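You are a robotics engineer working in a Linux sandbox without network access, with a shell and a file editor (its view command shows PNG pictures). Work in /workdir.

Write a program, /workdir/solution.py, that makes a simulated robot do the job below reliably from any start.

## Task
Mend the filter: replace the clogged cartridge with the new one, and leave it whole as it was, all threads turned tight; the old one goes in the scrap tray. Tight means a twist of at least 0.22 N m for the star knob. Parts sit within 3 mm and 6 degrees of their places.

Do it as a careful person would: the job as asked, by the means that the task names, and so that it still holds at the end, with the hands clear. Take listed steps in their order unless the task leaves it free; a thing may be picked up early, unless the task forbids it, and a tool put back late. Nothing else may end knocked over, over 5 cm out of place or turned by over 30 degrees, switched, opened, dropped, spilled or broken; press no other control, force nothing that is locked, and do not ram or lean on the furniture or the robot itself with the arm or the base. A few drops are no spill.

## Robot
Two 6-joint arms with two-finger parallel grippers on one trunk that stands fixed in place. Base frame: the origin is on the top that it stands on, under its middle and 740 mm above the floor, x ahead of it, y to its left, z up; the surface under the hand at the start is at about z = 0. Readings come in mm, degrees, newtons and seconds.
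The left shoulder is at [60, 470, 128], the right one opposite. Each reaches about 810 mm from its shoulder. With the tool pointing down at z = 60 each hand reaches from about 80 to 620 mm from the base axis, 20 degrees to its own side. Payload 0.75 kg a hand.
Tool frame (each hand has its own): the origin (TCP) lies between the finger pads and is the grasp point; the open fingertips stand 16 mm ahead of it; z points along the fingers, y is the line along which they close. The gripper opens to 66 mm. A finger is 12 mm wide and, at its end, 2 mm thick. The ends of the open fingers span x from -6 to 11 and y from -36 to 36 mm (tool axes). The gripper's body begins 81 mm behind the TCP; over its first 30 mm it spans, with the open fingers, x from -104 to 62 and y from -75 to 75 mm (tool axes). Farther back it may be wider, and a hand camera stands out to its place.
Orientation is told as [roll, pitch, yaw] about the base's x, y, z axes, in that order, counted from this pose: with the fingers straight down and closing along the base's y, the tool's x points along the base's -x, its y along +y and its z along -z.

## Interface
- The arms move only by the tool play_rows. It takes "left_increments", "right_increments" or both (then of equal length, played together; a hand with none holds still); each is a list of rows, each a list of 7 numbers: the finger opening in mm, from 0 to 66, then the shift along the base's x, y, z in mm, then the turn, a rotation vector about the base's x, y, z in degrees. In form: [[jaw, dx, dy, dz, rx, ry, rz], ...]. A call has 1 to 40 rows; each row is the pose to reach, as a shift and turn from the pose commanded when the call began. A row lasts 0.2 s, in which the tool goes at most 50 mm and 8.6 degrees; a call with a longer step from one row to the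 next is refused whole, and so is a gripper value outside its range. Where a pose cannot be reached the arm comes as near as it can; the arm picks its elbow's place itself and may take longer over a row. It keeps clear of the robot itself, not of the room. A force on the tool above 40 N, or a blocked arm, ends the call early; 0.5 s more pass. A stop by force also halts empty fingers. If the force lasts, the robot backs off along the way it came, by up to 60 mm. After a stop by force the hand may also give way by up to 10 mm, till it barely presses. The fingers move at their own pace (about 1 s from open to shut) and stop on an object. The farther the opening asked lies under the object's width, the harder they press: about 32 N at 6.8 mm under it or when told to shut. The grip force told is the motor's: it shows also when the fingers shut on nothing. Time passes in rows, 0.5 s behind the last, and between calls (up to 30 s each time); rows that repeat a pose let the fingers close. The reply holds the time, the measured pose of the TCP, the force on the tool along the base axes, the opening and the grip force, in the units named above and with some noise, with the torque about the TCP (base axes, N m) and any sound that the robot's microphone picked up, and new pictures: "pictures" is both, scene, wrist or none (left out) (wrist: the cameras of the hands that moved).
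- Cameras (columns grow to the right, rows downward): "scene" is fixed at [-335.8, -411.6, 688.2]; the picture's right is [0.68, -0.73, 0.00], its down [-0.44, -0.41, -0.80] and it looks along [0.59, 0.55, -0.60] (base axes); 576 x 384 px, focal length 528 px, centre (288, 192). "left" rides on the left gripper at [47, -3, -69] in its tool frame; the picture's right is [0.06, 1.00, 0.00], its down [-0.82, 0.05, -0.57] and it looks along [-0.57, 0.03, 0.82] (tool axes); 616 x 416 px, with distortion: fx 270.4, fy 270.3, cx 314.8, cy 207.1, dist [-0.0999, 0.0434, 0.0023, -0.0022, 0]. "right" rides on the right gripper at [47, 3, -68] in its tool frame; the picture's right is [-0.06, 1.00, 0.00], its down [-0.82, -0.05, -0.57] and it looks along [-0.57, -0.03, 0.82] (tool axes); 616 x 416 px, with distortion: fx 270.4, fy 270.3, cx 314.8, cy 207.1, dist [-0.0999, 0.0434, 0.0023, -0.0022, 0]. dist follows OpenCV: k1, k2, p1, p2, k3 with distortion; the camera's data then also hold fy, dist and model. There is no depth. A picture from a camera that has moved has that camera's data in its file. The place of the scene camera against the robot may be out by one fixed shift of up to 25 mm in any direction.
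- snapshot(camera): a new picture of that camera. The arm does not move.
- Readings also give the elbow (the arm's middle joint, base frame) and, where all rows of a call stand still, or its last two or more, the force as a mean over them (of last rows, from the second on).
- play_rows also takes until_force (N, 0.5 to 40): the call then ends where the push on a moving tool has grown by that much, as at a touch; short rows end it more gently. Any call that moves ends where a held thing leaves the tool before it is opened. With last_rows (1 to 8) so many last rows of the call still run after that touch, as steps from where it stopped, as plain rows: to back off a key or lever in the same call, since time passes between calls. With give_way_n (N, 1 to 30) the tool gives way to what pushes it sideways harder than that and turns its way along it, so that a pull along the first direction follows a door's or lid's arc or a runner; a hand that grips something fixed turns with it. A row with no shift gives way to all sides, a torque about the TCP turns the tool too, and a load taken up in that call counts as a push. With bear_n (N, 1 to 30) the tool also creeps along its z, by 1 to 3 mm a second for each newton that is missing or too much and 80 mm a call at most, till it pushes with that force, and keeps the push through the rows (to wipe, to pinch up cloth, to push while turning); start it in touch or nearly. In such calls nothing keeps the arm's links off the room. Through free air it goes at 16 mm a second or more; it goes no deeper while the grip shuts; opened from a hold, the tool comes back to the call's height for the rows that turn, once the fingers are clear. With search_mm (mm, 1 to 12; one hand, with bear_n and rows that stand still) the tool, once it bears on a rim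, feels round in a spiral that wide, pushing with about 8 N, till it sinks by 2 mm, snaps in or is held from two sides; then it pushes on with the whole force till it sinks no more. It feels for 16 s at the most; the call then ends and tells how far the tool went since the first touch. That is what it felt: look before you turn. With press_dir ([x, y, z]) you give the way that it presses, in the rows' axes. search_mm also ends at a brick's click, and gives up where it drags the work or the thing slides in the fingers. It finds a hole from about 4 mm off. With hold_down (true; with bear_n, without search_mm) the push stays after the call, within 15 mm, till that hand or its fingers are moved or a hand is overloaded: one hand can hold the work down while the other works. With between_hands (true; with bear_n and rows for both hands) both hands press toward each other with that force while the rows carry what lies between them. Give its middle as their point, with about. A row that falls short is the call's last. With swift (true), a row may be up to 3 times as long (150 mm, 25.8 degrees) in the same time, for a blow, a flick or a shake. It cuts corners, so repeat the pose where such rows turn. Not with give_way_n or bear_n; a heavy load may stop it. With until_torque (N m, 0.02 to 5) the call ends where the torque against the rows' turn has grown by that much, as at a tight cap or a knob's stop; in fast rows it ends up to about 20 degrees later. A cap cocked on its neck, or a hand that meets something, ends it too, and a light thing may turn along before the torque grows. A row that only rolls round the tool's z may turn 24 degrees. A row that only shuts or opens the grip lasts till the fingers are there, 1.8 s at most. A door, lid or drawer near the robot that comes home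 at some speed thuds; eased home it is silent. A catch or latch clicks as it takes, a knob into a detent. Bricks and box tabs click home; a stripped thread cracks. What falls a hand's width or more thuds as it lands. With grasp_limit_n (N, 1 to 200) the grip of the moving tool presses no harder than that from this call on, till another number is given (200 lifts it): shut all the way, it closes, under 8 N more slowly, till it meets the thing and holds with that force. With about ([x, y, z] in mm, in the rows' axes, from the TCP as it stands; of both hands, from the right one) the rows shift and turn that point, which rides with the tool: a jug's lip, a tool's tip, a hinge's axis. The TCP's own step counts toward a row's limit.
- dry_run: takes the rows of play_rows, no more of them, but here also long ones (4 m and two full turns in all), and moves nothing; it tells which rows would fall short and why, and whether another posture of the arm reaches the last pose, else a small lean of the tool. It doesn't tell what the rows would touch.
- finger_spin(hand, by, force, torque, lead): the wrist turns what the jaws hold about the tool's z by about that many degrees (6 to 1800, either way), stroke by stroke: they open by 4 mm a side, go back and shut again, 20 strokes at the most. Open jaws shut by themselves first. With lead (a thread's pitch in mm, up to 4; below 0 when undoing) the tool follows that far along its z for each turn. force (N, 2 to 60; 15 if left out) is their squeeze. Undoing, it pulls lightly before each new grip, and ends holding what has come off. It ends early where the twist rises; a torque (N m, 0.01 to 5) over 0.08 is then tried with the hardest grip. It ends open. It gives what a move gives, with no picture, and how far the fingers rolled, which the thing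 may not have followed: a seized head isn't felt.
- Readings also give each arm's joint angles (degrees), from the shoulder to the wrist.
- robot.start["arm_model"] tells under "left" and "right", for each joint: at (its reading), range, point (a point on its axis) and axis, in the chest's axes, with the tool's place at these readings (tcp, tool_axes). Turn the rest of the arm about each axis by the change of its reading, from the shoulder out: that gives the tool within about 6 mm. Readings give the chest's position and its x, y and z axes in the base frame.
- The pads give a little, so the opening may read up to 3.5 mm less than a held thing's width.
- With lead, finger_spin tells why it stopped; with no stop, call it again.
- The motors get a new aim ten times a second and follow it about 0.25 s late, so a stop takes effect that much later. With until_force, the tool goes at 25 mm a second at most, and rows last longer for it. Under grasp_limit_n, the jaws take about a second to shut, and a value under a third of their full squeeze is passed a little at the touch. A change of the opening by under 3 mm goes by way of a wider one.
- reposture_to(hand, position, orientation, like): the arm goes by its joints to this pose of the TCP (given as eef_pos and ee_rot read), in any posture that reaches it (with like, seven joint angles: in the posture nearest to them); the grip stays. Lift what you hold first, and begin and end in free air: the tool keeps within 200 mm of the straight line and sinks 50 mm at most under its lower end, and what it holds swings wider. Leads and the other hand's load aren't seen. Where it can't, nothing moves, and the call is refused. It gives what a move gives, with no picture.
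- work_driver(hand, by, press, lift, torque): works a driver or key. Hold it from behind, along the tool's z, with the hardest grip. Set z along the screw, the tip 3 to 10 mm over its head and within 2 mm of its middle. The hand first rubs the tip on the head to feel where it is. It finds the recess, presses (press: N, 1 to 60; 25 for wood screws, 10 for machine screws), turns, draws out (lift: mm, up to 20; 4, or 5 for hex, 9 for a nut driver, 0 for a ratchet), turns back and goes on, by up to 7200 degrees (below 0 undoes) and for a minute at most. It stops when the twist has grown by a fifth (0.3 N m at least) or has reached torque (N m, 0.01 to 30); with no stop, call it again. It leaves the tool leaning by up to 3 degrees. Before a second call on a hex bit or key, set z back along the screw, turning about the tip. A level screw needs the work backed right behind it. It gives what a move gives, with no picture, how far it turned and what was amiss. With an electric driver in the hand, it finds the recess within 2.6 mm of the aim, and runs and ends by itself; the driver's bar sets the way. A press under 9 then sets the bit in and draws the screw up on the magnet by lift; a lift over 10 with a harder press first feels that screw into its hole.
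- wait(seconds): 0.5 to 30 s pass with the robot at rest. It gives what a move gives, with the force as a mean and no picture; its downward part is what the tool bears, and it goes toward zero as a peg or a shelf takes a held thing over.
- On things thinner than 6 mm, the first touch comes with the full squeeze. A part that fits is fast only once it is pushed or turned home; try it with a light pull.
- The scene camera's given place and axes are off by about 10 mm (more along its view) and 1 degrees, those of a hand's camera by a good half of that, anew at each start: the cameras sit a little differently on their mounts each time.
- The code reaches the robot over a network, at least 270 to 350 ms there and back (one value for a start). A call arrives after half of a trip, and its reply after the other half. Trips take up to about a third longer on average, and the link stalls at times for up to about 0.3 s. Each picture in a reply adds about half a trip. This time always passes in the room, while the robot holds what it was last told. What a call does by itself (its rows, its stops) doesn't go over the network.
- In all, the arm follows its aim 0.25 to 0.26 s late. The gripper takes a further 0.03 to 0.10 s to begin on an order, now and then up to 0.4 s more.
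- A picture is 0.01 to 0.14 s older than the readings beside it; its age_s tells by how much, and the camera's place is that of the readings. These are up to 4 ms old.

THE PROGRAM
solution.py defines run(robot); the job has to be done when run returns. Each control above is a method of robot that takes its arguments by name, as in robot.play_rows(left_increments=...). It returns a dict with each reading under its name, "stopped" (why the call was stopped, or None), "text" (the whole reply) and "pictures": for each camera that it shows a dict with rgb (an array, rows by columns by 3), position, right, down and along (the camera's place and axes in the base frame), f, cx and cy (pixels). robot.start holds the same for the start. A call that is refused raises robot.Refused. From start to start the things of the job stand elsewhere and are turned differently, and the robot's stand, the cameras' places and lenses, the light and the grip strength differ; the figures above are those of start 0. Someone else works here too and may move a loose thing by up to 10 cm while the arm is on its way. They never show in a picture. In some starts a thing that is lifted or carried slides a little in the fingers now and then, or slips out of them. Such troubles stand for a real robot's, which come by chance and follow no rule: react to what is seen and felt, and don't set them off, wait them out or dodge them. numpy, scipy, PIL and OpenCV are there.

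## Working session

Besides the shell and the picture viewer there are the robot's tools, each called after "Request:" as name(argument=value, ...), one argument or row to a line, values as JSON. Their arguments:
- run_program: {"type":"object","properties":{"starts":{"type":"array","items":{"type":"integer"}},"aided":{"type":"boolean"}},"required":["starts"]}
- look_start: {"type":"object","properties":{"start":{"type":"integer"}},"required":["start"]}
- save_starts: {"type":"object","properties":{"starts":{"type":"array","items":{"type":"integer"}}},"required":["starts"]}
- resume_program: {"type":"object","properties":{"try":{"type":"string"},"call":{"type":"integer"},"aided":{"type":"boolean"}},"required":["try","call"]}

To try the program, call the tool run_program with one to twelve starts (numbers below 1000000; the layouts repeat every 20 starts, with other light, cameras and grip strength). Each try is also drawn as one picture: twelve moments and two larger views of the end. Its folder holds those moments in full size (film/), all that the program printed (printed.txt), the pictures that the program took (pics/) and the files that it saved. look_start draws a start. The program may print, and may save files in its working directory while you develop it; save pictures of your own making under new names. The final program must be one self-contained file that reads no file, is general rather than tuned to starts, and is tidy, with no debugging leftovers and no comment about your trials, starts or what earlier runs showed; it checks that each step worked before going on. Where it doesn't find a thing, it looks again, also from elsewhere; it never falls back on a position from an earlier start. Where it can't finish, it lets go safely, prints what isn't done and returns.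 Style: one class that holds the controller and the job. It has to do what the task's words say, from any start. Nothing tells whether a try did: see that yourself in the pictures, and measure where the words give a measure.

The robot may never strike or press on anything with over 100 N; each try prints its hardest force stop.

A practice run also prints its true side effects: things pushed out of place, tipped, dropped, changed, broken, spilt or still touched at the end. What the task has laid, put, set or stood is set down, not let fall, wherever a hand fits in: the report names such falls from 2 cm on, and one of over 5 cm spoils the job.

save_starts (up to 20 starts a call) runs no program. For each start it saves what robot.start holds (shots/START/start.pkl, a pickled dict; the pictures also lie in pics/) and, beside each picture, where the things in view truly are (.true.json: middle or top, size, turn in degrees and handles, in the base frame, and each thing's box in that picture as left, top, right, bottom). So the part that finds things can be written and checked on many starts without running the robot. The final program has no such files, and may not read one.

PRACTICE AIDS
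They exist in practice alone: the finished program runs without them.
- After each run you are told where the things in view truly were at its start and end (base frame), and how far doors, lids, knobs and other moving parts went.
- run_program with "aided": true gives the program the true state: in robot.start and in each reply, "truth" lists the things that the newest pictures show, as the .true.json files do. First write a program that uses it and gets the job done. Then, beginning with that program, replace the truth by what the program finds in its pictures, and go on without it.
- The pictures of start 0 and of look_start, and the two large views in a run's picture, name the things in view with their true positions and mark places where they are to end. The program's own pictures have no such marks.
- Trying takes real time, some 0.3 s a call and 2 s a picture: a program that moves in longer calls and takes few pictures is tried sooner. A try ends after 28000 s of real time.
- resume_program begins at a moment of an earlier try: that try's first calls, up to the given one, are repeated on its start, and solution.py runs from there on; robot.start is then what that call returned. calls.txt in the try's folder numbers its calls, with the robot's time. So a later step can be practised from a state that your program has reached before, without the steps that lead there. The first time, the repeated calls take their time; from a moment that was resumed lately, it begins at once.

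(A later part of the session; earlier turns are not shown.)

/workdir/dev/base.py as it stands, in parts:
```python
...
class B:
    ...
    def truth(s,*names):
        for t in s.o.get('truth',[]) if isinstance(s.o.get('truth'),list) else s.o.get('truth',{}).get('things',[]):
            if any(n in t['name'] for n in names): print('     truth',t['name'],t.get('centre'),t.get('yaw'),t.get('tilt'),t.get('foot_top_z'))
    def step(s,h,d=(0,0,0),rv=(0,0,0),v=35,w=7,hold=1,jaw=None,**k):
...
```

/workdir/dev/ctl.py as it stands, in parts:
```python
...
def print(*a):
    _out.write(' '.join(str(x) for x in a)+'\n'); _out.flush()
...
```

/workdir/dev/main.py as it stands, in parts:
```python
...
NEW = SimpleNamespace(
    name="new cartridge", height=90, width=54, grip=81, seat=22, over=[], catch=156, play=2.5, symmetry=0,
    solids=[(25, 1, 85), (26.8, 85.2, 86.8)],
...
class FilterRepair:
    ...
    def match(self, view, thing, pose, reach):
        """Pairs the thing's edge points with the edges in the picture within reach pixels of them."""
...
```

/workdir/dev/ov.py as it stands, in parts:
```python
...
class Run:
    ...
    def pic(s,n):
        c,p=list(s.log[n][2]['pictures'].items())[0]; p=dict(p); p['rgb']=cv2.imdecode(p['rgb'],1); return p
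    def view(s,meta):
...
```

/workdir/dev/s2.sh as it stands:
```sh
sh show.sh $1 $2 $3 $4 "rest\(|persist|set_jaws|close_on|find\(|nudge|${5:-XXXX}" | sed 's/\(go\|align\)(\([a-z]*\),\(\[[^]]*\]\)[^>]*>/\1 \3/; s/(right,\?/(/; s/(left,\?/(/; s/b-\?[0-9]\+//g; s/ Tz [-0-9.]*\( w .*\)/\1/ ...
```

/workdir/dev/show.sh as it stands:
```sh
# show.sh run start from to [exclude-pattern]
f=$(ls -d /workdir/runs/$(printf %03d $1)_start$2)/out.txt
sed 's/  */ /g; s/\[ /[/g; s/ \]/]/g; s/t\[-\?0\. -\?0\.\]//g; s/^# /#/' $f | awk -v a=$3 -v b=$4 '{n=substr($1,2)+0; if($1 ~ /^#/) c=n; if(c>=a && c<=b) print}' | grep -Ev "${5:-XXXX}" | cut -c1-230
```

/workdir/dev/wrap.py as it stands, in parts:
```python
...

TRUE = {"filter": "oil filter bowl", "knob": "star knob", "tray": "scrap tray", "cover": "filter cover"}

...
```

```bash
cd /workdir/dev; N=45 sh s2.sh 15 1 380 414 | cut -c1-120 | awk 'NR<9 || NR%3==0 || NR>27'; for s in 0 1 2 5 6 7 8 9 12 14; do echo -n "$s: "; grep check_hold ../runs/015_start$s/out.txt | sed 's/  */ /g; s/^# *\([0-9]*\).*sc \([0-9.]*\) hold \[[^]]* \([0-9.]*\) *\]t\[ *\([-0-9.]*\).*/\1:\2,\3,\4/' | tr '\n' ' '; echo; done; python ov.py 15:14:149,153,137
```

```text
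#380 756s roll(-12) -> [249.4 -50.2 175.7]t[-0. 0.2] F[0. 1.9 0.2] w 37.0
#382 760s roll(240) -> [251.3 -50.7 177.1]t[-0.2 0.2] F[0.5 1.6 -0.4] w 56.0
#383 760s search(knob,[249.7 -50.9 148.4]t[-0.1 0.],10) -> (0.77,[249.9 -51.1 147.6]t[-0.1 0.]) TRUE [240. -50. 163.]
#384 762s go [249.9 -51.1 174.6] [249.7 -50.1 172.]t[0.1 -0.4] F[2.9 4.7 0.9] w 56.0
#385 764s go [249.9 -51.1 174.6] [249.9 -51.1 174.1]t[0.1 0.] F[-0.5 0.1 -1.5] w 56.0
#385 764s align [249.9 -51.1 174.6] [249.9 -51.1 174.1]t[0.1 0.] F[-0.5 0.1 -1.5] w 56.0
#387 766s roll(-12) -> [250.3 -50.7 174.4]t[-0.2 -0.2] F[0.5 1.2 -5.2] w 37.0
#388 768s roll(-12) -> [250.3 -50.8 174.3]t[-0.2 -0.1] F[1. 1.7 -1.5] w 37.0
#389 769s roll(-12) -> [250.2 -50.9 174.3]t[-0.2 -0.1] F[0.8 2.1 -1.] w 37.0
#392 772s roll(-12) -> [250. -51.1 174.2]t[-0.2 -0.] F[1.2 2.1 -1.2] w 37.0
#395 775s roll(-12) -> [249.8 -51.1 174.1]t[-0.2 -0.] F[1.5 3. -1.5] w 37.0
#398 779s roll(-12) -> [249.4 -51.2 174.1]t[-0.3 0.1] F[0.1 3.3 -5.8] w 37.0
#401 782s roll(-12) -> [249.5 -51.2 174.1]t[-0.1 0.1] F[1.4 3.9 -5.3] w 37.0
#404 785s roll(-12) -> [252.1 -52.6 173.7]t[-0.1 0.3] F[0. -2. -9.9] w 37.0
#408 792s roll(240) -> [250.7 -50.5 177.1]t[-0.5 -0.2] F[1.5 3.4 -1.3] w 56.0
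#409 792s search(knob,[249.9 -51.1 147.6]t[-0.1 0.],10) -> (0.80,[252.5 -53. 146.6]) TRUE [243. -52. 162.]
#410 795s go [252.5 -53. 173.6] [251.8 -51.9 172.1]t[-0.1 -0.3] F[3.3 6.7 1.3] w 56.0
#411 796s align [252.5 -53. 173.6] [253. -53. 172.]t[-0.3 -0.] F[0.8 4.3 -0.5] w 56.0
#413 799s roll(-12) -> [253.1 -53. 172.]t[-0.4 -0.1] F[3.3 6.5 -0.3] w 37.0
#414 800s roll(-12) -> [253.2 -53.2 172.]t[-0.4 -0.2] F[1.3 5.9 0.3] w 37.0
0: 103:0.62,26.6,-1.3 109:0.62,26.5,-1. 128:0.63,67.5,-0.1 133:0.65,67.5,0. 161:0.63,81.7,14.8 165:0.62,81.7,14.8 197:0.63,80.4,0.2 199:0.53,80.4,0.4 209:0.56,80.4,0.3 211:0.47,80.4,0.4 242:0.62,66.5,0.1 244:0.65,66.6,0.1 254:0.67,66.6,0.2 256:0.64,66.6,0.2 277:0.64,27.5,0.1 279:0.67,29.9,2.5 289:0.64,29.8,2.3 291:0.64,29.8,2.3 
1: 105:0.65,29.3,-0.2 111:0.66,29.2,0.1 129:0.64,64.7,-0.3 134:0.64,64.7,-0.2 182:0.64,80.9,15.5 186:0.68,81.2,15. 219:0.70,81.1,0.1 221:0.56,81.3,0. 226:0.55,81.1,0.5 228:0.48,81.1,0.5 249:0.66,64.7,-0.3 251:0.65,64.7,-0.3 256:0.65,64.7,-0.3 258:0.58,64.7,-0.3 278:0.66,26.3,-0.3 280:0.65,27.6,3.1 290:0.62,25.5,3.4 292:0.63,25.4,3.7 
2: 215:0.62,27.5,-0.8 220:0.60,26.9,0.3 242:0.62,67.2,0. 247:0.61,67.2,0.1 277:0.62,81.5,14.7 281:0.64,81.6,14.6 313:0.60,80.1,-0.1 315:0.55,80.1,-0.1 319:0.49,,0.1 321:0.51,80.1,0. 342:0.66,,0.3 344:0.63,,0.2 351:0.66,66.9,0.3 353:0.61,66.8,0.3 374:0.63,27.7,0.2 376:0.60,27.7,0.3 381:0.60,27.7,0.7 383:0.59,27.6,1. 
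5: 110:0.66,27.2,-1.7 116:0.67,27.1,-0.2 134:0.66,65.1,-0.2 139:0.64,65.2,0. 163:0.67,81.4,9.7 167:0.65,81.5,9.6 198:0.53,80.1,-0.3 200:0.59,79.8,0.2 205:0.60,79.8,0.2 207:0.41,79.9,0. 240:0.63,65.2,0.1 242:0.65,65.3,0. 252:0.66,65.3,0. 254:0.60,65.3,0. 273:0.68,27.7,-0.1 275:0.66,27.7,0.1 282:0.65,27.6,-0. 286:0.65,27.7,-0.1 288:0.64,27.8,0.4 
6: 106:0.62,28.3,-2.1 112:0.64,31.7,5.8 130:0.57,64.4,0. 135:0.61,64.4,0. 161:0.66,80.4,14.9 165:0.69,80.5,14.9 195:0.67,83.4,2. 197:0.54,83.4,2.1 207:0.54,83.2,2.6 209:0.45,83.3,2.4 229:0.59,68.1,0.8 231:0.61,68.2,0.8 241:0.65,68.2,0.8 243:0.60,68.2,0.9 262:0.65,,0.2 264:0.64,28.2,-0.2 269:0.63,28.2,-0.2 271:0.64,28.1,-0.9 
7: 107:0.65,,0.2 112:0.66,27.2,-0.1 131:0.66,65.1,-0.4 136:0.67,65.2,-0.4 162:0.65,84.2,9.7 166:0.65,84.3,9.7 198:0.65,80.7,0.5 200:0.49,80.6,0.6 207:0.50,80.6,0.7 209:0.48,80.7,0.5 242:0.65,65.2,0.4 244:0.66,69.8,2.4 252:0.67,69.7,2.5 254:0.62,69.7,2.5 274:0.67,28.,0.5 276:0.64,27.8,1.3 286:0.65,27.9,2.2 288:0.63,27.9,2.8 
8: 107:0.66,28.5,-0.9 113:0.64,28.5,-0.6 135:0.63,69.7,0.4 140:0.68,69.8,0.6 163:0.61,,-0. 167:0.70,79.1,-0.1 196:0.64,80.1,0.3 198:0.50,80.1,0.3 207:0.49,80.1,0.3 209:0.47,80.1,0.5 229:0.69,65.5,0.6 231:0.63,65.5,0.5 236:0.66,65.5,0.6 238:0.64,65.5,0.6 259:0.65,27.4,0.4 261:0.64,27.4,0.5 268:0.63,27.5,0.5 270:0.64,27.5,0.5 
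9: 109:0.64,27.6,-0.9 115:0.65,27.5,-0.5 133:0.61,65.2,-0.2 138:0.61,65.1,-0.1 168:0.67,84.6,10. 172:0.69,84.7,10. 204:0.64,80.1,0.2 206:0.53,,0.3 210:0.50,,0.2 212:0.48,80.2,0.2 231:0.61,65.7,-0.5 233:0.62,65.7,-0.5 240:0.64,65.9,-0.5 242:0.53,65.7,-0.5 261:0.67,27.,-0.7 263:0.65,27.1,-0.6 267:0.64,26.9,-0.4 269:0.64,26.9,-0.4 
12: 126:0.63,27.6,0.8 131:0.60,27.8,0.5 149:0.59,65.5,-0.1 154:0.63,65.5,-0.1 180:0.67,,10.3 184:0.65,84.1,10.3 214:0.67,79.7,-0. 216:0.57,79.7,0.1 223:0.55,79.6,0.3 225:0.51,79.7,0.2 245:0.48,66.2,-0.4 247:0.57,65.8,-0.4 255:0.63,65.9,-0.4 257:0.57,65.8,-0.4 278:0.60,26.3,-0.8 280:0.60,26.2,-0.3 284:0.61,25.9,-0.4 286:0.61,25.8,-0.2 
14: 109:0.67,27.2,-0.1 114:0.64,28.5,3.6 132:0.63,65.8,0.1 137:0.73,79.7,2.5 
```

View /tmp/a.png

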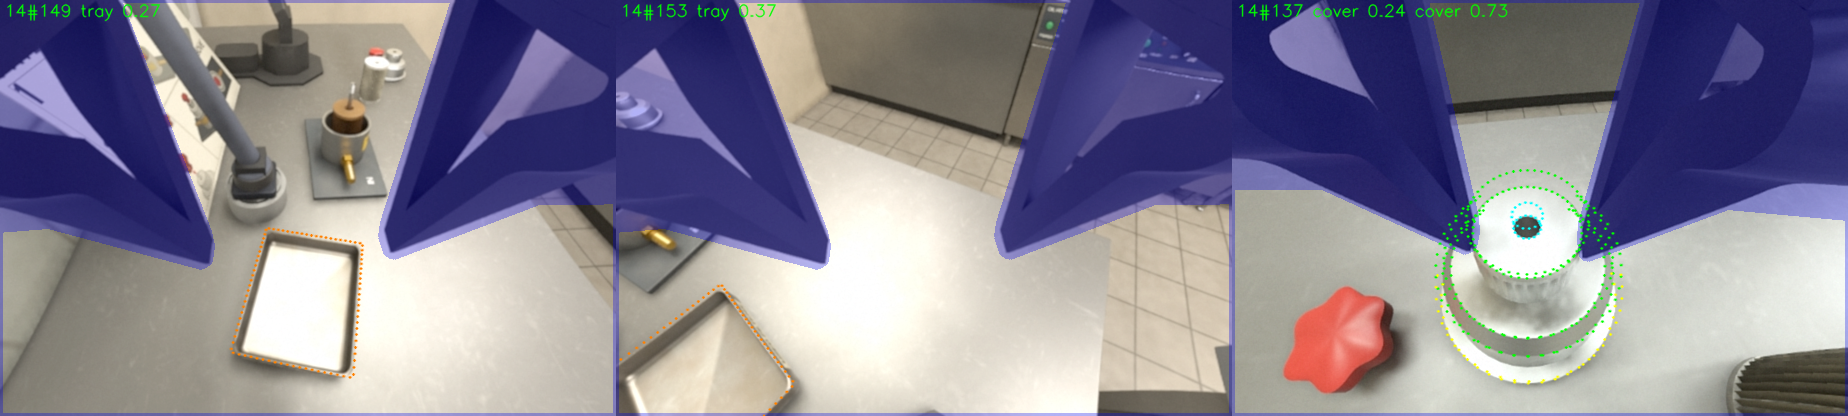

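```bash
cd /workdir/dev; cat > mv.py <<'E'
from ov import *
import re
for d in sorted(glob.glob(f'/workdir/runs/{int(sys.argv[1]):03d}_start*')):
    st=d.split('start')[1]; R=Run(int(sys.argv[1]),st); ph={}
    for l in open(d+'/out.txt'):
        m=re.match(r'#\s*(\d+)\s+\d+s\s+(unscrew|tighten|park|scrap|install)\(\w+,?(\w*)',l)
        if m: ph[int(m[1])]=m[2][:4]+m[3][:3]
    out=[];last={}
    for i,(n,k,o) in enumerate(R.log):
        for t in (o.get('truth') or []) if o['pictures'] else []:
            nm=t['name']
            if nm in('oil filter bowl','scrap tray','oil filter leaflet') or nm in('star knob','filter cover','new cartridge') and t['foot_top_z'][0]<1:
                c=np.r_[t['centre'][:2],t['yaw']]
                if nm in last and np.abs(c-last[nm]).max()>(0.5 if 'bowl' in nm else 4): out.append(f"#{i}{ph[max([x for x in ph if x<i] or [min(ph)])]}:{'' if 'bowl' in nm else nm}{(c-last[nm]).astype(int).tolist()}".replace(', ',','))
                last[nm]=c
    print(st,' '.join(out)[:700])
E
python mv.py 15
```

```text
0 #52unsc:[-1,-1,0] #226instcov:filter cover[-30,80,1]
1 #409tigh:[3,-2,-2] #435tigh:[2,-1,-1] #459tigh:[0,-1,0] #507tigh:[1,0,-1]
12 #308tigh:[1,0,0] #387tigh:[-1,1,0]
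14 
2 #460tigh:[0,-1,0] #496tigh:[1,0,-1]
5 #223instcov:filter cover[12,-83,0]
6 #307tigh:[1,-1,-1] #432tigh:[0,-1,0] #504tigh:[-1,-1,0]
7 #225instcov:filter cover[91,2,-3]
8 #314tigh:[-1,-1,0] #386tigh:[1,0,0]
9 #351tigh:[0,-1,0]
```

```bash
cd /workdir; wc dev/main.py; sed -n 1,330p dev/main.py
```

```text
  924  5364 46194 dev/main.py
"""Replaces the clogged cartridge of the oil filter with the new one.

Things are found by fitting their outlines to the edges in a picture. Each arm first learns
its own joint errors from views of the filter, and is then steered by its joints, with their
friction allowed for. Poses are 4 x 4 matrices in the base frame, in mm; angles are degrees.
"""
from types import SimpleNamespace

import cv2
import numpy as np
from numpy.linalg import inv, norm
from scipy import ndimage
from scipy.optimize import least_squares
from scipy.spatial.transform import Rotation


def frame(shift=(0, 0, 0), turn=(0, 0, 0)):
    pose = np.eye(4)
    pose[:3, :3] = cv2.Rodrigues(np.radians(np.array(turn, float)))[0]
    pose[:3, 3] = shift
    return pose


def up(height):
    return frame((0, 0, height))


def spin(angle):
    return frame(turn=(0, 0, angle))


def tip(angle):
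    return frame(turn=(0, angle, 0))


def at_height(pose, height):
    return up(height - pose[2, 3]) @ pose


def turn_of(pose):
    return Rotation.from_matrix(pose[:3, :3]).as_rotvec(degrees=True)


def bearing(vector):
    return np.degrees(np.arctan2(vector[1], vector[0]))


def level(pose):
    return frame(pose[:3, 3]) @ spin(bearing(pose[:, 0]))


def apart(pose, other):
    return norm(pose[:2, 3] - other[:2, 3])


def best(finds):
    return max(finds, key=lambda find: find[0])


def moved(pose, points):
    return points @ pose[:3, :3].T + pose[:3, 3]


def ring(radius, count=48, lobe=0):
    angle = np.arange(count) * 2 * np.pi / count
    return (radius + lobe * np.cos(6 * angle))[:, None] * np.c_[np.cos(angle), np.sin(angle)]


def oblong(length, width):
    corners = np.array([[1, -1], [1, 1], [-1, 1], [-1, -1], [1, -1]]) * [length / 2, width / 2]
    return np.vstack([np.linspace(a, b, int(norm(b - a) / 7), endpoint=False)
                      for a, b in zip(corners, corners[1:])])


def grid(count, step):
    line = (np.arange(count) - (count - 1) / 2) * step
    return np.stack(np.meshgrid(line, line, 0, indexing="ij"), -1).reshape(-1, 3)


# How the inside of an outline looks beside its outside; GLINT is a thin bright line.
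LIGHT, DARK, EITHER, RED, GLINT = range(5)

# Things have their origin in the middle of their foot.
#   walls: (section, bottom, top, looks), the upright walls and flat rings that show as outlines;
#       the last of the looks is that of the top edge
#   solids: (radius, bottom, top), the cylinders that hide what is behind them
#   width, grip: the width between the fingers and the height of the TCP in a grasp
#   seat, over: the foot's height in the filter, and the part that lies under it there
#   catch, play: the foot's height when the part misses the rod, and by how much it may miss it
BOWL = SimpleNamespace(
    name="filter", seat=0, symmetry=180, solids=[(41, 13, 60), (37, 60, 80)],
    walls=[(oblong(130, 220), 5, 12.4, [DARK]), (ring(42.6), 84.4, 84.4, [LIGHT]), (ring(39.4), 84.4, 84.4, [DARK])])
NEW = SimpleNamespace(
    name="new cartridge", height=90, width=54, grip=81, seat=22, over=[], catch=156, play=2.5, symmetry=0,
    solids=[(25, 1, 85), (26.8, 85.2, 86.8)],
    walls=[(ring(27, 64), 85, 90, [LIGHT, EITHER]), (ring(8, 16), 90, 90, [EITHER]), (ring(5.2, 12), 86.9, 86.9, [DARK]),
           (ring(26.6, 32), 0, 85, [EITHER])])
OLD = SimpleNamespace(**{**vars(NEW), "name": "clogged cartridge", "grip": 84})
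COVER = SimpleNamespace(
    name="cover", height=65, width=40, grip=67, seat=77, over=[NEW], catch=113.5, play=1.2, symmetry=0,
    solids=[(43.3, 8, 11), (36, 0, 35), (31, 35, 41), (18, 41, 63)],
    walls=[(ring(4.9, 16), 65, 65, [DARK]), (ring(19), 64.7, 64.7, [EITHER]), (ring(32), 42, 42, [EITHER]),
           (ring(36.9), 36, 36, [EITHER]), (ring(44), 12, 12, [LIGHT])])
KNOB = SimpleNamespace(
    name="knob", height=30, width=38, grip=27, seat=142, over=[COVER], catch=156, play=1.2, symmetry=60,
    solids=[(11, 0, 17), (17, 17, 29)], walls=[(ring(19.7, 72, lobe=1.9), 17.7, 28.6, [RED])])
TRAY = SimpleNamespace(name="tray", floor=4, symmetry=180, solids=[], walls=[(oblong(170, 140), 35, 35, [GLINT])])

# Edges of a finger in the tool's frame, with y counted from its pad: outer, end and inner.
FINGER = np.array([[[16.38, -20.74, -25.95], [7.89, -1.7, 16.98]],
                   [[5.96, -0.33, 18.08], [-0.23, -0.27, 18.26]],
                   [[-3.13, -0.29, 13.37], [-28.17, -7.25, -55.15]]])
FINGERTIP = 18
ROD = 156
JOINTS = [0, 1, 3, 4, 5, 6]
DOWN = tip(180)
OPEN = 66
CLEAR = 168
THREAD = 8
STROKE = 240
TIGHT = 0.5
FOUND = 0.3

# How far a fit may shift (x, y, z) and turn (about x, y, z) a thing from where it is expected.
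STANDING = np.array([10, 10, 3, 0.5, 0.5, 10])
HELD = np.array([5, 2, 5, 1, 8, 3])
LOOSE = np.array([15, 15, 15, 4, 4, 8])
STEADY = np.array([2, 2, 0.7, 0.15, 0.15, 1])

# The likely size of an arm's errors: joints (6), height (1) and the camera's mount (6).
ARM_ERRORS = np.array([1.5, 1, 1.5, 4, 2, 4, 8, 0.7, 0.7, 1.2, 0.3, 0.3, 0.3])

# Views for calibration: (back from the filter, height, lean, roll).
TOUR = [(100, 230, 0, 0), (170, 300, 0, 0), (140, 165, 15, 0), (10, 205, 0, 80), (10, 205, 0, -80), (0, 205, 0, 0)]


class FilterRepair:
    def __init__(self, robot):
        self.robot = robot
        self.now = robot.start
        self.arms = [self.describe_arm("left", 1), self.describe_arm("right", -1)]
        self.where = {}
        self.scene_shift = np.zeros(3)

    # ---------------------------------------------------------------- kinematics

    def describe_arm(self, name, side):
        model = self.now["arm_model"][name]
        chest, tool, mount = frame(self.now["chest position"]), frame(model["tcp"]), frame((47.1, -2.8 * side, -68.8))
        tool[:3, :3] = Rotation.from_matrix(np.transpose(model["tool_axes"])).as_matrix()
        axes, points, at, limits = (np.array(model[key])[JOINTS] for key in ("axis", "point", "at", "range"))
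        return SimpleNamespace(
            name=name, side=side, axes=axes / norm(axes, axis=1)[:, None], points=moved(chest, points), at=at,
            limits=limits, tool=chest @ tool, base=at_height(frame(moved(chest, points[0])), 0),
            mount=mount @ spin(-3.43 * side) @ tip(-35.12) @ spin(90),
            errors=np.zeros(13), aim=None, jaw=OPEN, held=None, hold=None, room=None)

    @staticmethod
    def chain(arm, joints):
        """The tool's pose at these joint angles, and its Jacobian."""
        pose, axes, points = np.eye(4), [], []
        for axis, point, angle in zip(arm.axes, arm.points, joints - arm.at):
            axes.append(pose[:3, :3] @ axis)
            points.append(moved(pose, point))
            pose = pose @ frame(point, axis * angle) @ frame(-point)
        pose = pose @ arm.tool
        return pose, np.c_[np.radians(np.cross(axes, pose[:3, 3] - np.array(points))), axes].T

    def solve(self, arm, goal, joints):
        """The joint angles near these that put the tool at the goal."""
        for _ in range(30):
            pose, jacobian = self.chain(arm, joints)
            change = np.linalg.solve(jacobian, np.r_[goal[:3, 3] - pose[:3, 3], turn_of(goal @ inv(pose))])
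            joints = joints + change / max(1, norm(change) / 25)
            if norm(change) < 1e-3:
                return joints
        raise RuntimeError(f"the {arm.name} hand cannot reach {goal[:3, 3].round()}")

    def joints(self, arm):
        told = frame(self.now[f"{arm.name}_eef_pos"])
        told[:3, :3] = Rotation.from_euler("xyz", self.now[f"{arm.name}_ee_rot"], degrees=True).as_matrix()
        return self.solve(arm, told @ DOWN, np.array(self.now[f"{arm.name}_joint angles"])[JOINTS])

    def corrected(self, arm, joints, errors):
        """The true poses of tool and camera, given the errors of joints (6), height (1) and mount (6)."""
        tool = up(errors[6]) @ self.chain(arm, joints + errors[:6])[0]
        return tool, tool @ arm.mount @ frame(errors[7:10], errors[10:])

    def pose(self, arm):
        return self.corrected(arm, self.joints(arm), arm.errors)[0]

    def joints_for(self, arm, goal, near=None):
        """The readings at which the tool is truly at the goal."""
        if near is None:
            near = np.array([-arm.side * bearing(goal[:2, 3] - arm.base[:2, 3]), 0, 80, 0, 90, 0])
        joints = self.solve(arm, up(-arm.errors[6]) @ goal, near + arm.errors[:6]) - arm.errors[:6]
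        if np.any((joints < arm.limits[:, 0]) | (joints > arm.limits[:, 1])):
            raise RuntimeError(f"a joint of the {arm.name} arm would be at its end")
        return joints

    def easy(self, arm, goal):
        """Whether the arm gets there with some way to spare and the gripper clear of the trunk."""
        try:
            joints = self.joints_for(arm, goal)
        except RuntimeError:
            return False
        body = moved(goal, np.c_[oblong(166, 150) - [21, 0], np.full(88, -95)])
        return np.abs(arm.limits.T - joints).min() > 3 and joints[2] > 25 and norm(body[:, :2], axis=1).min() > 20

    @staticmethod
    def facing(arm, place):
        """An upright frame at this place, with its x pointing away from the arm's base."""
        return frame(place[:3, 3]) @ spin(bearing(place[:2, 3] - arm.base[:2, 3]))

    def upright(self, arm, place, grasp):
        """An upright pose at this place for a thing that the tool holds in this grasp."""
        for angle in (0, 25, -25, 50, -50, 75, -75, 100, -100):
            pose = self.facing(arm, place) @ spin(angle - bearing(grasp[:2, 1]) + 90)
            if self.easy(arm, pose @ grasp):
                return pose
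        raise RuntimeError(f"the {arm.name} hand cannot reach {place[:3, 3].round()}")

    # ---------------------------------------------------------------- motion

    def settle(self, arm):
        """Aims the motors at where the arm is, so that their aim is known."""
        arm.aim = self.joints(arm)
        self.now = self.robot.reposture_to(
            hand=arm.name, position=self.now[f"{arm.name}_eef_pos"], orientation=self.now[f"{arm.name}_ee_rot"],
            like=self.now[f"{arm.name}_joint angles"])

    def send(self, arm, steps, aim, **options):
        rows = [[float(value) for value in (arm.jaw, *step)] for step in steps]
        reply = self.now = self.robot.play_rows(**{f"{arm.name}_increments": rows}, **options)
        arm.aim = aim
        if reply["stopped"] or "out of reach" in reply["text"]:
            self.settle(arm)
            if not (options and "torque" in str(reply["stopped"])):
                raise RuntimeError(f"the {arm.name} arm was stopped: {reply['stopped'] or 'out of reach'}")

    def play(self, arm, aims):
        start = self.chain(arm, arm.aim)[0]
        poses = [self.chain(arm, aim)[0] for aim in aims]
        self.send(arm, [(*(pose - start)[:3, 3], *turn_of(pose @ inv(start))) for pose in poses], aims[-1])

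    @staticmethod
    def slack(joints):
        """The least and the most by which sag and friction leave each joint off its aim."""
        upper, fore, hand = np.sin(np.radians(np.cumsum(joints[[1, 2, 4]]))) * [306, 300, 60]
        return (np.array([-0.12, 0.1, 0, -0.22, -0.28, -0.15]),
                np.array([0.12, 0.0042 * (upper + fore + hand), 0.4 + 0.0025 * (fore + hand), 0.22, 0.28, 0.15]))

    def go(self, arm, goal, pace=30, trim=False):
        """Moves in a straight line, at most pace mm a row, leading each joint by its friction."""
        def on_the_way(share):
            pose = self.corrected(arm, first + share * (last - first), arm.errors)[0]
            pose[:3, 3] = (start + share * (goal - start))[:3, 3]
            return pose

        start, first, last = self.pose(arm), self.joints(arm), self.joints_for(arm, goal)
        turn = 2 * norm(turn_of(inv(start) @ on_the_way(0.5)))
        count = int(np.ceil(1.6 * max(norm((goal - start)[:3, 3]) / pace, turn / 6))) + 1
        joints, lag, aims = first, first - arm.aim, []
        for share in (1 - np.cos(np.linspace(0, np.pi, count + 1)[1:])) / 2:
            ahead = self.joints_for(arm, on_the_way(share), joints)
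            least, most = self.slack(ahead)
            if trim:
                least, most = np.minimum(least, first - arm.aim), np.maximum(most, first - arm.aim)
            lag, joints = np.clip(lag - 3 * (ahead - joints), least, most), ahead
            aims.append(joints - lag)
        aims.append(aims[-1])
        for row in range(0, len(aims), 40):
            self.play(arm, aims[row:row + 40])

    def nudge(self, arm, goal):
        """Makes a small level shift with the wrist's joints, which stick the least."""
        joints, change = self.joints(arm), np.zeros(6)
        change[3:5] = np.linalg.solve(self.chain(arm, joints)[1][:2, 3:5], (goal - self.pose(arm))[:2, 3])
        lag, (least, most) = joints - arm.aim, self.slack(joints)
        lag = np.clip(lag - 1.5 * change, np.minimum(0.6 * least, lag), np.maximum(0.6 * most, lag))
        self.play(arm, [joints + change - lag] * 2)

    def align(self, arm, goal, within=1.0):
        for _ in range(6):
            pose = self.pose(arm)
            if abs(pose[2, 3] - goal[2, 3]) > 2.2 or apart(pose, goal) > 3 or norm(turn_of(inv(pose) @ goal)) > 2.5:
                self.go(arm, goal, pace=8, trim=True)
            elif apart(pose, goal) > within:
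                self.nudge(arm, goal)
            else:
                return

    def travel(self, arm, goal):
        """Goes up, across above the filter's height, and down."""
        start = self.pose(arm)
        if norm((goal - start)[:3, 3]) < 4 and norm(turn_of(inv(start) @ goal)) < 2:
            return
        height = max(goal[2, 3], CLEAR + (norm(arm.hold[:3, 3]) if arm.held else FINGERTIP + 15))
        if apart(start, goal) > 40:
            if start[2, 3] < height - 5:
                self.go(arm, at_height(start, min(height, 250)), pace=20)
            if goal[2, 3] < height - 5:
                self.go(arm, at_height(goal, height))
        self.go(arm, goal)

    def roll(self, arm, angle, **options):
        """Turns the last joint alone, anticlockwise as seen from above."""
        axis = self.chain(arm, arm.aim)[1][3:, 5]
        angle *= np.sign(axis[2])
        shares = np.linspace(0, 1, int(abs(angle) / 22) + 2)[1:]
        self.send(arm, [(0, 0, 0, *axis * angle * share) for share in shares], arm.aim + np.eye(6)[5] * angle, **options)

    def ease(self, arm):
        """Stops pushing on whatever the tool touches."""
        joints = self.joints(arm)
        aim = joints - np.mean(self.slack(joints), axis=0)
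        self.play(arm, [(arm.aim + aim) / 2, aim])

    def set_jaws(self, arm, opening):
        arm.jaw = opening
        self.play(arm, [arm.aim])

    def rest(self, arm):
        self.travel(arm, arm.base @ frame((220, 0, 290)) @ DOWN)

    # ---------------------------------------------------------------- pictures

    def view_of(self, picture, camera, blanks=()):
        """A picture made ready for fitting, without what lies behind the blanks, which are polygons in space."""
        rgb = cv2.GaussianBlur(picture["rgb"].astype(np.float32), (0, 0), 0.7)
```

```bash
cd /workdir; sed -n 330,660p dev/main.py
```

```text
        rgb = cv2.GaussianBlur(picture["rgb"].astype(np.float32), (0, 0), 0.7)
        grey, red = rgb.mean(2), (rgb[..., 0] - rgb[..., 1:].max(2)) / 2
        glint = cv2.morphologyEx(grey, cv2.MORPH_TOPHAT, np.ones((5, 5), np.uint8))
        view = SimpleNamespace(
            rgb=rgb, camera=camera, focal=np.array([picture["f"], picture.get("fy", picture["f"])]),
            centre=np.array([picture["cx"], picture["cy"]]), dist=picture.get("dist", np.zeros(5)),
            layers=np.dstack([grey, -grey, grey, red, glint]), clear=np.pad(np.ones_like(grey, np.uint8)[6:, 6:], 3))
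        for blank in blanks:
            polygon = [self.project(view, blank).astype(np.int32)]
            cv2.fillPoly(view.clear, polygon, 0)
            cv2.polylines(view.clear, polygon, True, 0, 9)
        view.slopes = self.slopes(view, 0.8)
        return view

    def scene_view(self):
        picture = self.robot.snapshot(camera="scene")["pictures"]["scene"]
        camera = frame(picture["position"] + self.scene_shift)
        camera[:3, :3] = np.transpose([picture[key] for key in ("right", "down", "along")])
        return self.view_of(picture, camera)

    def hand_view(self, arm, past_load=False):
        """A picture from the hand, with the fingers blanked out, and what they hold if asked."""
        tool, camera = self.corrected(arm, self.joints(arm), arm.errors)
        finger = np.vstack([FINGER.reshape(-1, 3), [[-29, -90, -53], [14, -60, -20]]])
        finger[:, 1] -= self.now[f"{arm.name}_gripper_width"] / 2
        blanks = [moved(tool, finger * [1, side, 1]) for side in (1, -1)]
        if past_load:
            blanks += [moved(tool @ arm.hold, np.insert(section, 2, z, axis=1))
                       for section, bottom, top, _ in arm.held.walls for z in np.linspace(bottom, top, 8)]
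        return self.view_of(self.robot.snapshot(camera=arm.name)["pictures"][arm.name], camera, blanks)

    @staticmethod
    def project(view, points):
        x, y, depth = np.moveaxis(moved(inv(view.camera), points), -1, 0)
        x, y = np.clip([x, y] / np.maximum(depth, 1), -2, 2)
        k1, k2, p1, p2, k3 = view.dist
        r2 = x * x + y * y
        gain = 1 + r2 * (k1 + r2 * (k2 + r2 * k3)) + 2 * (p1 * y + p2 * x)
        return np.stack([x * gain + p2 * r2, y * gain + p1 * r2], -1) * view.focal + view.centre

    @staticmethod
    def sample(image, pixels, *layer):
        column, row = np.moveaxis(np.rint(pixels).astype(int), -1, 0)
        return image[(np.clip(row, 0, image.shape[0] - 1), np.clip(column, 0, image.shape[1] - 1), *layer)]

    @staticmethod
    def outline(thing, eye):
        """The edges that show from the eye, as rows of point (3), direction (3) and look."""
        if hasattr(thing, "edges"):
            return thing.edges
        edges = []
        for section, bottom, top, looks in thing.walls:
            along = np.roll(section, -1, 0) - section
            middle = section + along / 2
            near = ((eye[:2] - middle) * along[:, ::-1]) @ [1, -1] > 0
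            found = [(*point, z, *way, 0, look)
                     for z, look, end_shows in ((bottom, looks[0], eye[2] < bottom), (top, looks[-1], eye[2] > top))
                     for point, way in zip(middle[near != end_shows], along[near != end_shows])]
            found += [(*point, z, 0, 0, 1, looks[0]) for point in section[near != np.roll(near, 1)]
                      for z in np.arange(bottom + 8, top - 8, 5)]
            points, ways, looks = np.hsplit(np.reshape(found, (-1, 7)), [3, 6])
            outward = (np.cross(ways, points - eye) * (points - [0, 0, (bottom + top) / 2])).sum(1)
            edges.append(np.c_[points, ways * np.sign(outward)[:, None], looks])
        edges = np.vstack(edges)
        for radius, bottom, top in thing.solids:
            flat, ray = edges[:, :2], eye - edges[:, :3]
            enter, leave = np.sort((np.array([[bottom], [top]]) - edges[:, 2]) / ray[:, 2], axis=0)
            nearest = np.clip(-(flat * ray[:, :2]).sum(1) / (ray[:, :2] ** 2).sum(1), np.maximum(enter, 0), leave)
            edges = edges[(leave <= 0) | (norm(flat + nearest[:, None] * ray[:, :2], axis=1) > radius)]
        return edges

    def expect(self, view, thing, pose):
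        """The thing's edge points, their looks, their pixels and their outward normals in the picture."""
        edges = self.outline(thing, (inv(pose) @ view.camera)[:3, 3])
        pixels = self.project(view, moved(pose, edges[:, :3]))
        ways = self.project(view, moved(pose, edges[:, :3] + edges[:, 3:6] / 1000)) - pixels
        normals = ways[:, ::-1] * [1, -1] / (norm(ways, axis=1)[:, None] + 1e-12)
        return edges[:, :3], edges[:, 6].astype(int), pixels, normals

    @staticmethod
    def slopes(view, blur):
        """The ways in which the layers fall off, as complex numbers that near 1 in size on a plain edge."""
        down, right = np.gradient(view.layers, axis=(0, 1))
        sharp = -(right + 1j * down)
        fall = ndimage.gaussian_filter(sharp, (blur, blur, 0))
        fall[..., GLINT] = np.sqrt(ndimage.gaussian_filter(sharp[..., GLINT] ** 2, blur + 0.5))
        return fall / (np.abs(fall) + 1.5 / blur) * view.clear[..., None]

    def agreement(self, slopes, looks, pixels, normals):
        """How well the picture bears out these edges, from about 0 to 1."""
        fall = self.sample(slopes, pixels, looks) * (normals @ [1, -1j])
        support = np.where((looks == EITHER) | (looks == GLINT), np.abs(fall.real), fall.real) - np.abs(fall.imag)
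        return support.sum(-1) / np.sqrt((fall != 0).sum(-1) * len(looks) + 1)

    def match(self, view, thing, pose, reach):
        """Pairs the thing's edge points with the edges in the picture within reach pixels of them."""
        points, looks, pixels, normals = self.expect(view, thing, pose)
        steps = np.arange(-reach - 1, reach + 1.1, 0.5)
        columns, rows = np.moveaxis(pixels[:, None] + normals[:, None] * steps[:, None], -1, 0)
        looks = looks[:, None]
        profile = ndimage.map_coordinates(view.layers, np.broadcast_arrays(rows, columns, looks), order=1, mode="nearest")
        fall = profile[:, :-2] - profile[:, 2:]
        fall = np.where(looks == EITHER, np.abs(fall), fall)
        before, here, after, steps = fall[:, :-2], fall[:, 1:-1], fall[:, 2:], steps[2:-2]
        merit = here * ((here >= before) & (here >= after) & (here > 2)) / (1 + 2 * (steps / reach) ** 2)
        offsets = steps + 0.25 * (before - after) / np.minimum(before - 2 * here + after, -1e-6)
        targets = pixels + normals * np.take_along_axis(offsets, merit.argmax(1)[:, None], 1)
        hit = (merit.max(1) > 0) & (self.sample(view.clear, targets) > 0)
        return points[hit], targets[hit], normals[hit]

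    def fit(self, view, thing, guess, leeway=STANDING, reaches=(8, 5, 3, 2), pivot=0):
        """Draws a guess onto the picture's edges; gives the agreement and the pose."""
        def posed(change):
            return guess @ up(pivot) @ frame(*np.split(change * leeway, 2)) @ up(-pivot)

        def misses(change):
            return ((self.project(view, moved(posed(change), points)) - targets) * normals).sum(1)

        drawn = np.zeros(6)
        for reach in reaches:
            points, targets, normals = self.match(view, thing, posed(drawn), reach)
            for _ in range(4):
                miss = misses(drawn)
                slope = np.array([misses(drawn + step) - miss for step in np.eye(6) / 1000]) * 1000
                weighted = slope / (1 + (4 * miss / reach) ** 2) * (2 / reach) ** 2
                drawn -= np.linalg.solve(weighted @ slope.T + np.eye(6), weighted @ miss + drawn)
        return float(self.agreement(view.slopes, *self.expect(view, thing, posed(drawn))[1:])), posed(drawn)

    def best_fit(self, view, thing, guesses, *options, **named):
        return best(self.fit(view, thing, guess, *options, **named) for guess in guesses)

    def search(self, view, thing, around, reach):
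        """The best fit of a thing that stands within reach of a place, at that place's height."""
        step = 4 if thing.symmetry == 180 else 2.5
        slopes = self.slopes(view, max(0.8, 0.5 * step * view.focal[0] / norm((view.camera - around)[:3, 3])))
        tile, leads = grid(20, step), []
        for middle in grid(int(np.ceil(reach / (10 * step))), 20 * step):
            for angle in range(0, thing.symmetry or 1, 10):
                pose = frame(around[:3, 3] + middle) @ spin(angle)
                points, looks, pixels, normals = (each[::len(each) // 60 + 1] for each in self.expect(view, thing, pose))
                if not self.sample(view.clear, pixels).any():
                    break
                scores = self.agreement(slopes, looks, self.project(view, moved(pose, points) + tile[:, None]), normals)
                leads.append((scores.max(), frame(tile[scores.argmax()]) @ pose))
        leads.sort(key=lambda lead: -lead[0])
        leads = [pose for _, pose in leads if self.right_colour(view, thing, pose)]
        score, pose = self.best_fit(view, thing, [level(around)] + leads[:8], STANDING, (6, 4, 3, 2))
        return score * self.right_colour(view, thing, pose), pose

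    def right_colour(self, view, thing, pose):
        """Tells the cartridges apart: the clogged one is brown."""
        if thing is not NEW and thing is not OLD:
            return True
        cap = self.project(view, moved(pose, np.insert(ring(18, 16), 2, thing.height, axis=1)))
        red, _, blue = np.median(self.sample(view.rgb, cap), axis=0)
        return bool(red > 1.38 * blue) == (thing is OLD)

    @staticmethod
    def stacked(*parts):
        """The filter with these parts on it, as one thing."""
        parts = (BOWL, *parts)
        return SimpleNamespace(
            name=BOWL.name, symmetry=BOWL.symmetry,
            walls=[(section, bottom + part.seat, top + part.seat, looks)
                   for part in parts for section, bottom, top, looks in part.walls],
            solids=[(radius, bottom + part.seat, top + part.seat)
                    for part in parts for radius, bottom, top in part.solids])

    # ---------------------------------------------------------------- calibration

    def calibrate_mount(self, arm):
        """Learns where the camera sits on the hand from its view of the open fingers."""
        edges = np.array([(*(a + (b - a) * share), *(b - a), DARK) for a, b in FINGER
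                          for share in np.linspace(0.08, 0.92, 4 + int(norm(b - a) / 4))])
        edges[:, 1] -= self.now[f"{arm.name}_gripper_width"] / 2
        fingers = SimpleNamespace(edges=np.vstack([edges, edges * [1, -1, 1, -1, 1, -1, 1]]))
        view = self.view_of(self.robot.snapshot(camera=arm.name)["pictures"][arm.name], arm.mount)
        guesses = [frame(arm.mount[:3, :3] @ (shift + [0, 0, depth])) for shift in grid(2, 5) for depth in (-8, 0, 8)]
        score, pose = self.best_fit(view, fingers, guesses, np.array([6, 4, 6, 0.4, 0.4, 0.4]), (20, 12, 6, 3, 2), -69)
        if score < 0.4:
            raise RuntimeError(f"the {arm.name} camera does not show the fingers")
        arm.mount = inv(pose) @ arm.mount

    def sight_filter(self, view):
        """Fits the closed filter in a view whose camera may be out by some degrees."""
        place = self.where[BOWL.name]
        knob = self.search(view, KNOB, place @ up(KNOB.seat), 100)[1]
        middle = KNOB.seat + 23
        guesses = [frame(knob[:3, 3] + [0, 0, 23], tilt) @ spin(bearing(place[:, 0])) @ up(-middle) for tilt in grid(3, 4)]
        return self.best_fit(view, self.stacked(COVER, KNOB), guesses, LOOSE, (14, 10, 6, 3, 2), middle)

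    def learn_errors(self, arm, sightings):
        """Fits the arm's errors and the filter's place to the sightings; gives each one's misfit."""
        def place(values):
            return frame((*values[13:15], 0)) @ spin(values[15])

        def misfits(values):
            gaps = [inv(place(values) @ up(140)) @ self.corrected(arm, joints, values[:13])[1] @ seen @ up(140)
                    for joints, seen in sightings]
            return np.array([np.r_[gap[:3, 3] / 0.3, turn_of(gap) / 0.15] for gap in gaps])

        known = self.where[BOWL.name]
        values = np.r_[arm.errors, known[:2, 3], bearing(known[:, 0])]
        values = least_squares(lambda values: np.r_[misfits(values).ravel(), values[:13] / ARM_ERRORS], values).x
        arm.errors, self.where[BOWL.name] = values[:13], place(values)
        return norm(misfits(values), axis=1)

    def calibrate(self, arm, tour):
        """Learns the arm's errors from views of the closed filter."""
        for attempt in range(3):
            sightings = []
            for back, height, lean, roll in tour:
                self.travel(arm, self.lookout(arm, self.where[BOWL.name], back, height, lean, roll + 15 * attempt))
                view = self.hand_view(arm)
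                score, pose = self.sight_filter(view)
                if score > FOUND:
                    sightings.append((self.joints(arm), inv(view.camera) @ pose))
                    if self.learn_errors(arm, sightings).max() > 6:
                        sightings = sightings[-1:]
                        self.learn_errors(arm, sightings)
                elif not sightings:
                    break
            if len(sightings) >= max(3, len(tour) - 1):
                return
        raise RuntimeError(f"the {arm.name} camera does not make out the filter")

    # ---------------------------------------------------------------- finding things

    def lookout(self, arm, place, back, height, lean=0, roll=0):
        """A pose of the tool so far before a place and so high above the table."""
        distance = apart(place, arm.base)
        ahead = np.clip(distance - back, 170, 505 - max(0, height - 205) / 2) - distance
        return self.facing(arm, at_height(place, 0)) @ frame((ahead, 0, height)) @ tip(-lean) @ spin(roll) @ DOWN

    def leads(self, arm, thing):
        """Places at which to look for a thing, the likeliest first."""
        side = frame((190, 260 * arm.side, 0))
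        known = self.where.get(thing.name)
        if known is not None:
            yield known
        score, pose = self.search(self.scene_view(), thing, side, 230 if thing is TRAY else 400)
        if score > FOUND:
            yield pose
        places = [arm.base @ spin(-arm.side * angle) @ frame((radius, 0, 0))
                  for radius, angles in ((230, (-10, 30, 70)), (380, (0, 35, 70)), (520, (25, 50, 70))) for angle in angles]
        yield from sorted(places, key=lambda place: apart(place, side if known is None else known))

    def find(self, arm, thing, *variants):
        """Looks for a thing on the table till it shows where it was just seen."""
        back, height = (60, 300) if thing is TRAY else (20, 205) if thing.name == BOWL.name else (45, 205)
        for count, place in enumerate(self.leads(arm, thing)):
            for look in range(3):
                afar = count > 0 and look == 0
                self.travel(arm, self.lookout(arm, place, *((60, 300) if afar else (back, height))))
                view = self.hand_view(arm)
                score, pose = best(self.search(view, each, at_height(place, 0), 200 if afar else 120)
                                   for each in (thing, *variants))
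                if score < FOUND:
                    break
                self.where[thing.name] = pose
                if apart(pose, place) < 12 and not afar:
                    return view
                place = pose
        raise LookupError(f"the {thing.name} is not to be found")

    def locate_rod(self, view, parts):
        """Refines the filter's place by its plate and rim, which are one piece with the rod."""
        rigid = self.stacked(*parts)
        rigid.walls = BOWL.walls
        score, pose = self.fit(view, rigid, level(self.where[BOWL.name]), STEADY, (4, 3, 2), ROD)
        self.where[BOWL.name] = level(pose @ up(ROD)) @ up(-ROD)
        return score

    def in_filter(self, arm, part):
        """Looks whether the part sits on the filter's rod."""
        view = self.find(arm, self.stacked(*part.over, part), self.stacked(*part.over))
        seat = self.where[BOWL.name] @ up(part.seat + THREAD / 2 * (part is KNOB))
        score, pose = self.search(view, part, seat, 10)
        there = score > FOUND and apart(pose, seat) < 4 and abs((pose - seat)[2, 3]) < (7 if part is KNOB else 3)
        if there:
            self.where[part.name] = pose
        self.locate_rod(view, part.over + [part] * bool(there))
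        return there

    def map_room(self, arm):
        """Notes how much bare table there is round the places before the resting arm."""
        view = self.hand_view(arm)
        cells = grid(161, 4) + arm.base[:3, 3] + [250, 0, 0]
        pixels = self.project(view, cells)
        edges = np.abs(self.slopes(view, 2)[..., LIGHT]) > 0.75
        bare = self.sample(ndimage.uniform_filter(edges.astype(float), 19), pixels) < 0.3
        room = 4 * ndimage.distance_transform_edt(np.pad(bare.reshape(161, 161), 1))[1:-1, 1:-1].ravel()
        radius = norm(cells - arm.base[:3, 3], axis=1)
        usable = (self.sample(view.clear, pixels) > 0) & (radius > 200) & (radius < 285) & (np.abs(cells[:, 1]) < 530)
        arm.room = cells[usable], room[usable]

    def free_spot(self, arm):
        """The place with the most room for putting down what the hand holds."""
        if arm.held in (KNOB, COVER) and not self.near_filter(NEW):
            score, pose = self.search(self.scene_view(), NEW, at_height(self.where[NEW.name], 0), 125)
            if score > 0.5:
                self.where[NEW.name] = pose
        cells, room = arm.room
        room = np.minimum(room, 150)
        for name, pose in self.where.items():
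            if name != arm.held.name:
                keep_off = {KNOB.name: 45, COVER.name: 45, BOWL.name: 160, TRAY.name: 140}.get(name, 80)
                room = np.minimum(room, 2 * (norm(cells[:, :2] - pose[:2, 3], axis=1) - keep_off))
        return frame(cells[np.argmax(room - 0.1 * np.abs(cells[:, 1]))])

    def near_filter(self, part):
        return apart(self.where[part.name], self.where[BOWL.name]) < 60

    # ---------------------------------------------------------------- handling parts

    def grasp_for(self, arm, part):
        """The tool's pose on the part, leaning as little as lifting it over the rod allows."""
        for lean in (0,) if part is KNOB else range(0, 45, 5):
            grasp = up(part.grip - 8) @ tip(-lean) @ up(8) @ DOWN
            if self.easy(arm, self.facing(arm, self.where[BOWL.name]) @ frame((6, 0, CLEAR)) @ grasp):
                return grasp
        raise LookupError(f"the filter is out of the {arm.name} hand's reach")

    def grip_pose(self, arm, part, roll):
        """The part's pose, turned so that its y is the line along which the fingers are to close."""
        place = self.where[part.name]
        pose = (self.facing(arm, place) if roll else self.upright(arm, place, self.grasp_for(arm, part))) @ spin(roll)
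        if part.symmetry:
            off = bearing((inv(pose) @ place)[:, 0])
            pose = pose @ spin(off - part.symmetry * round(off / part.symmetry))
        return pose
```

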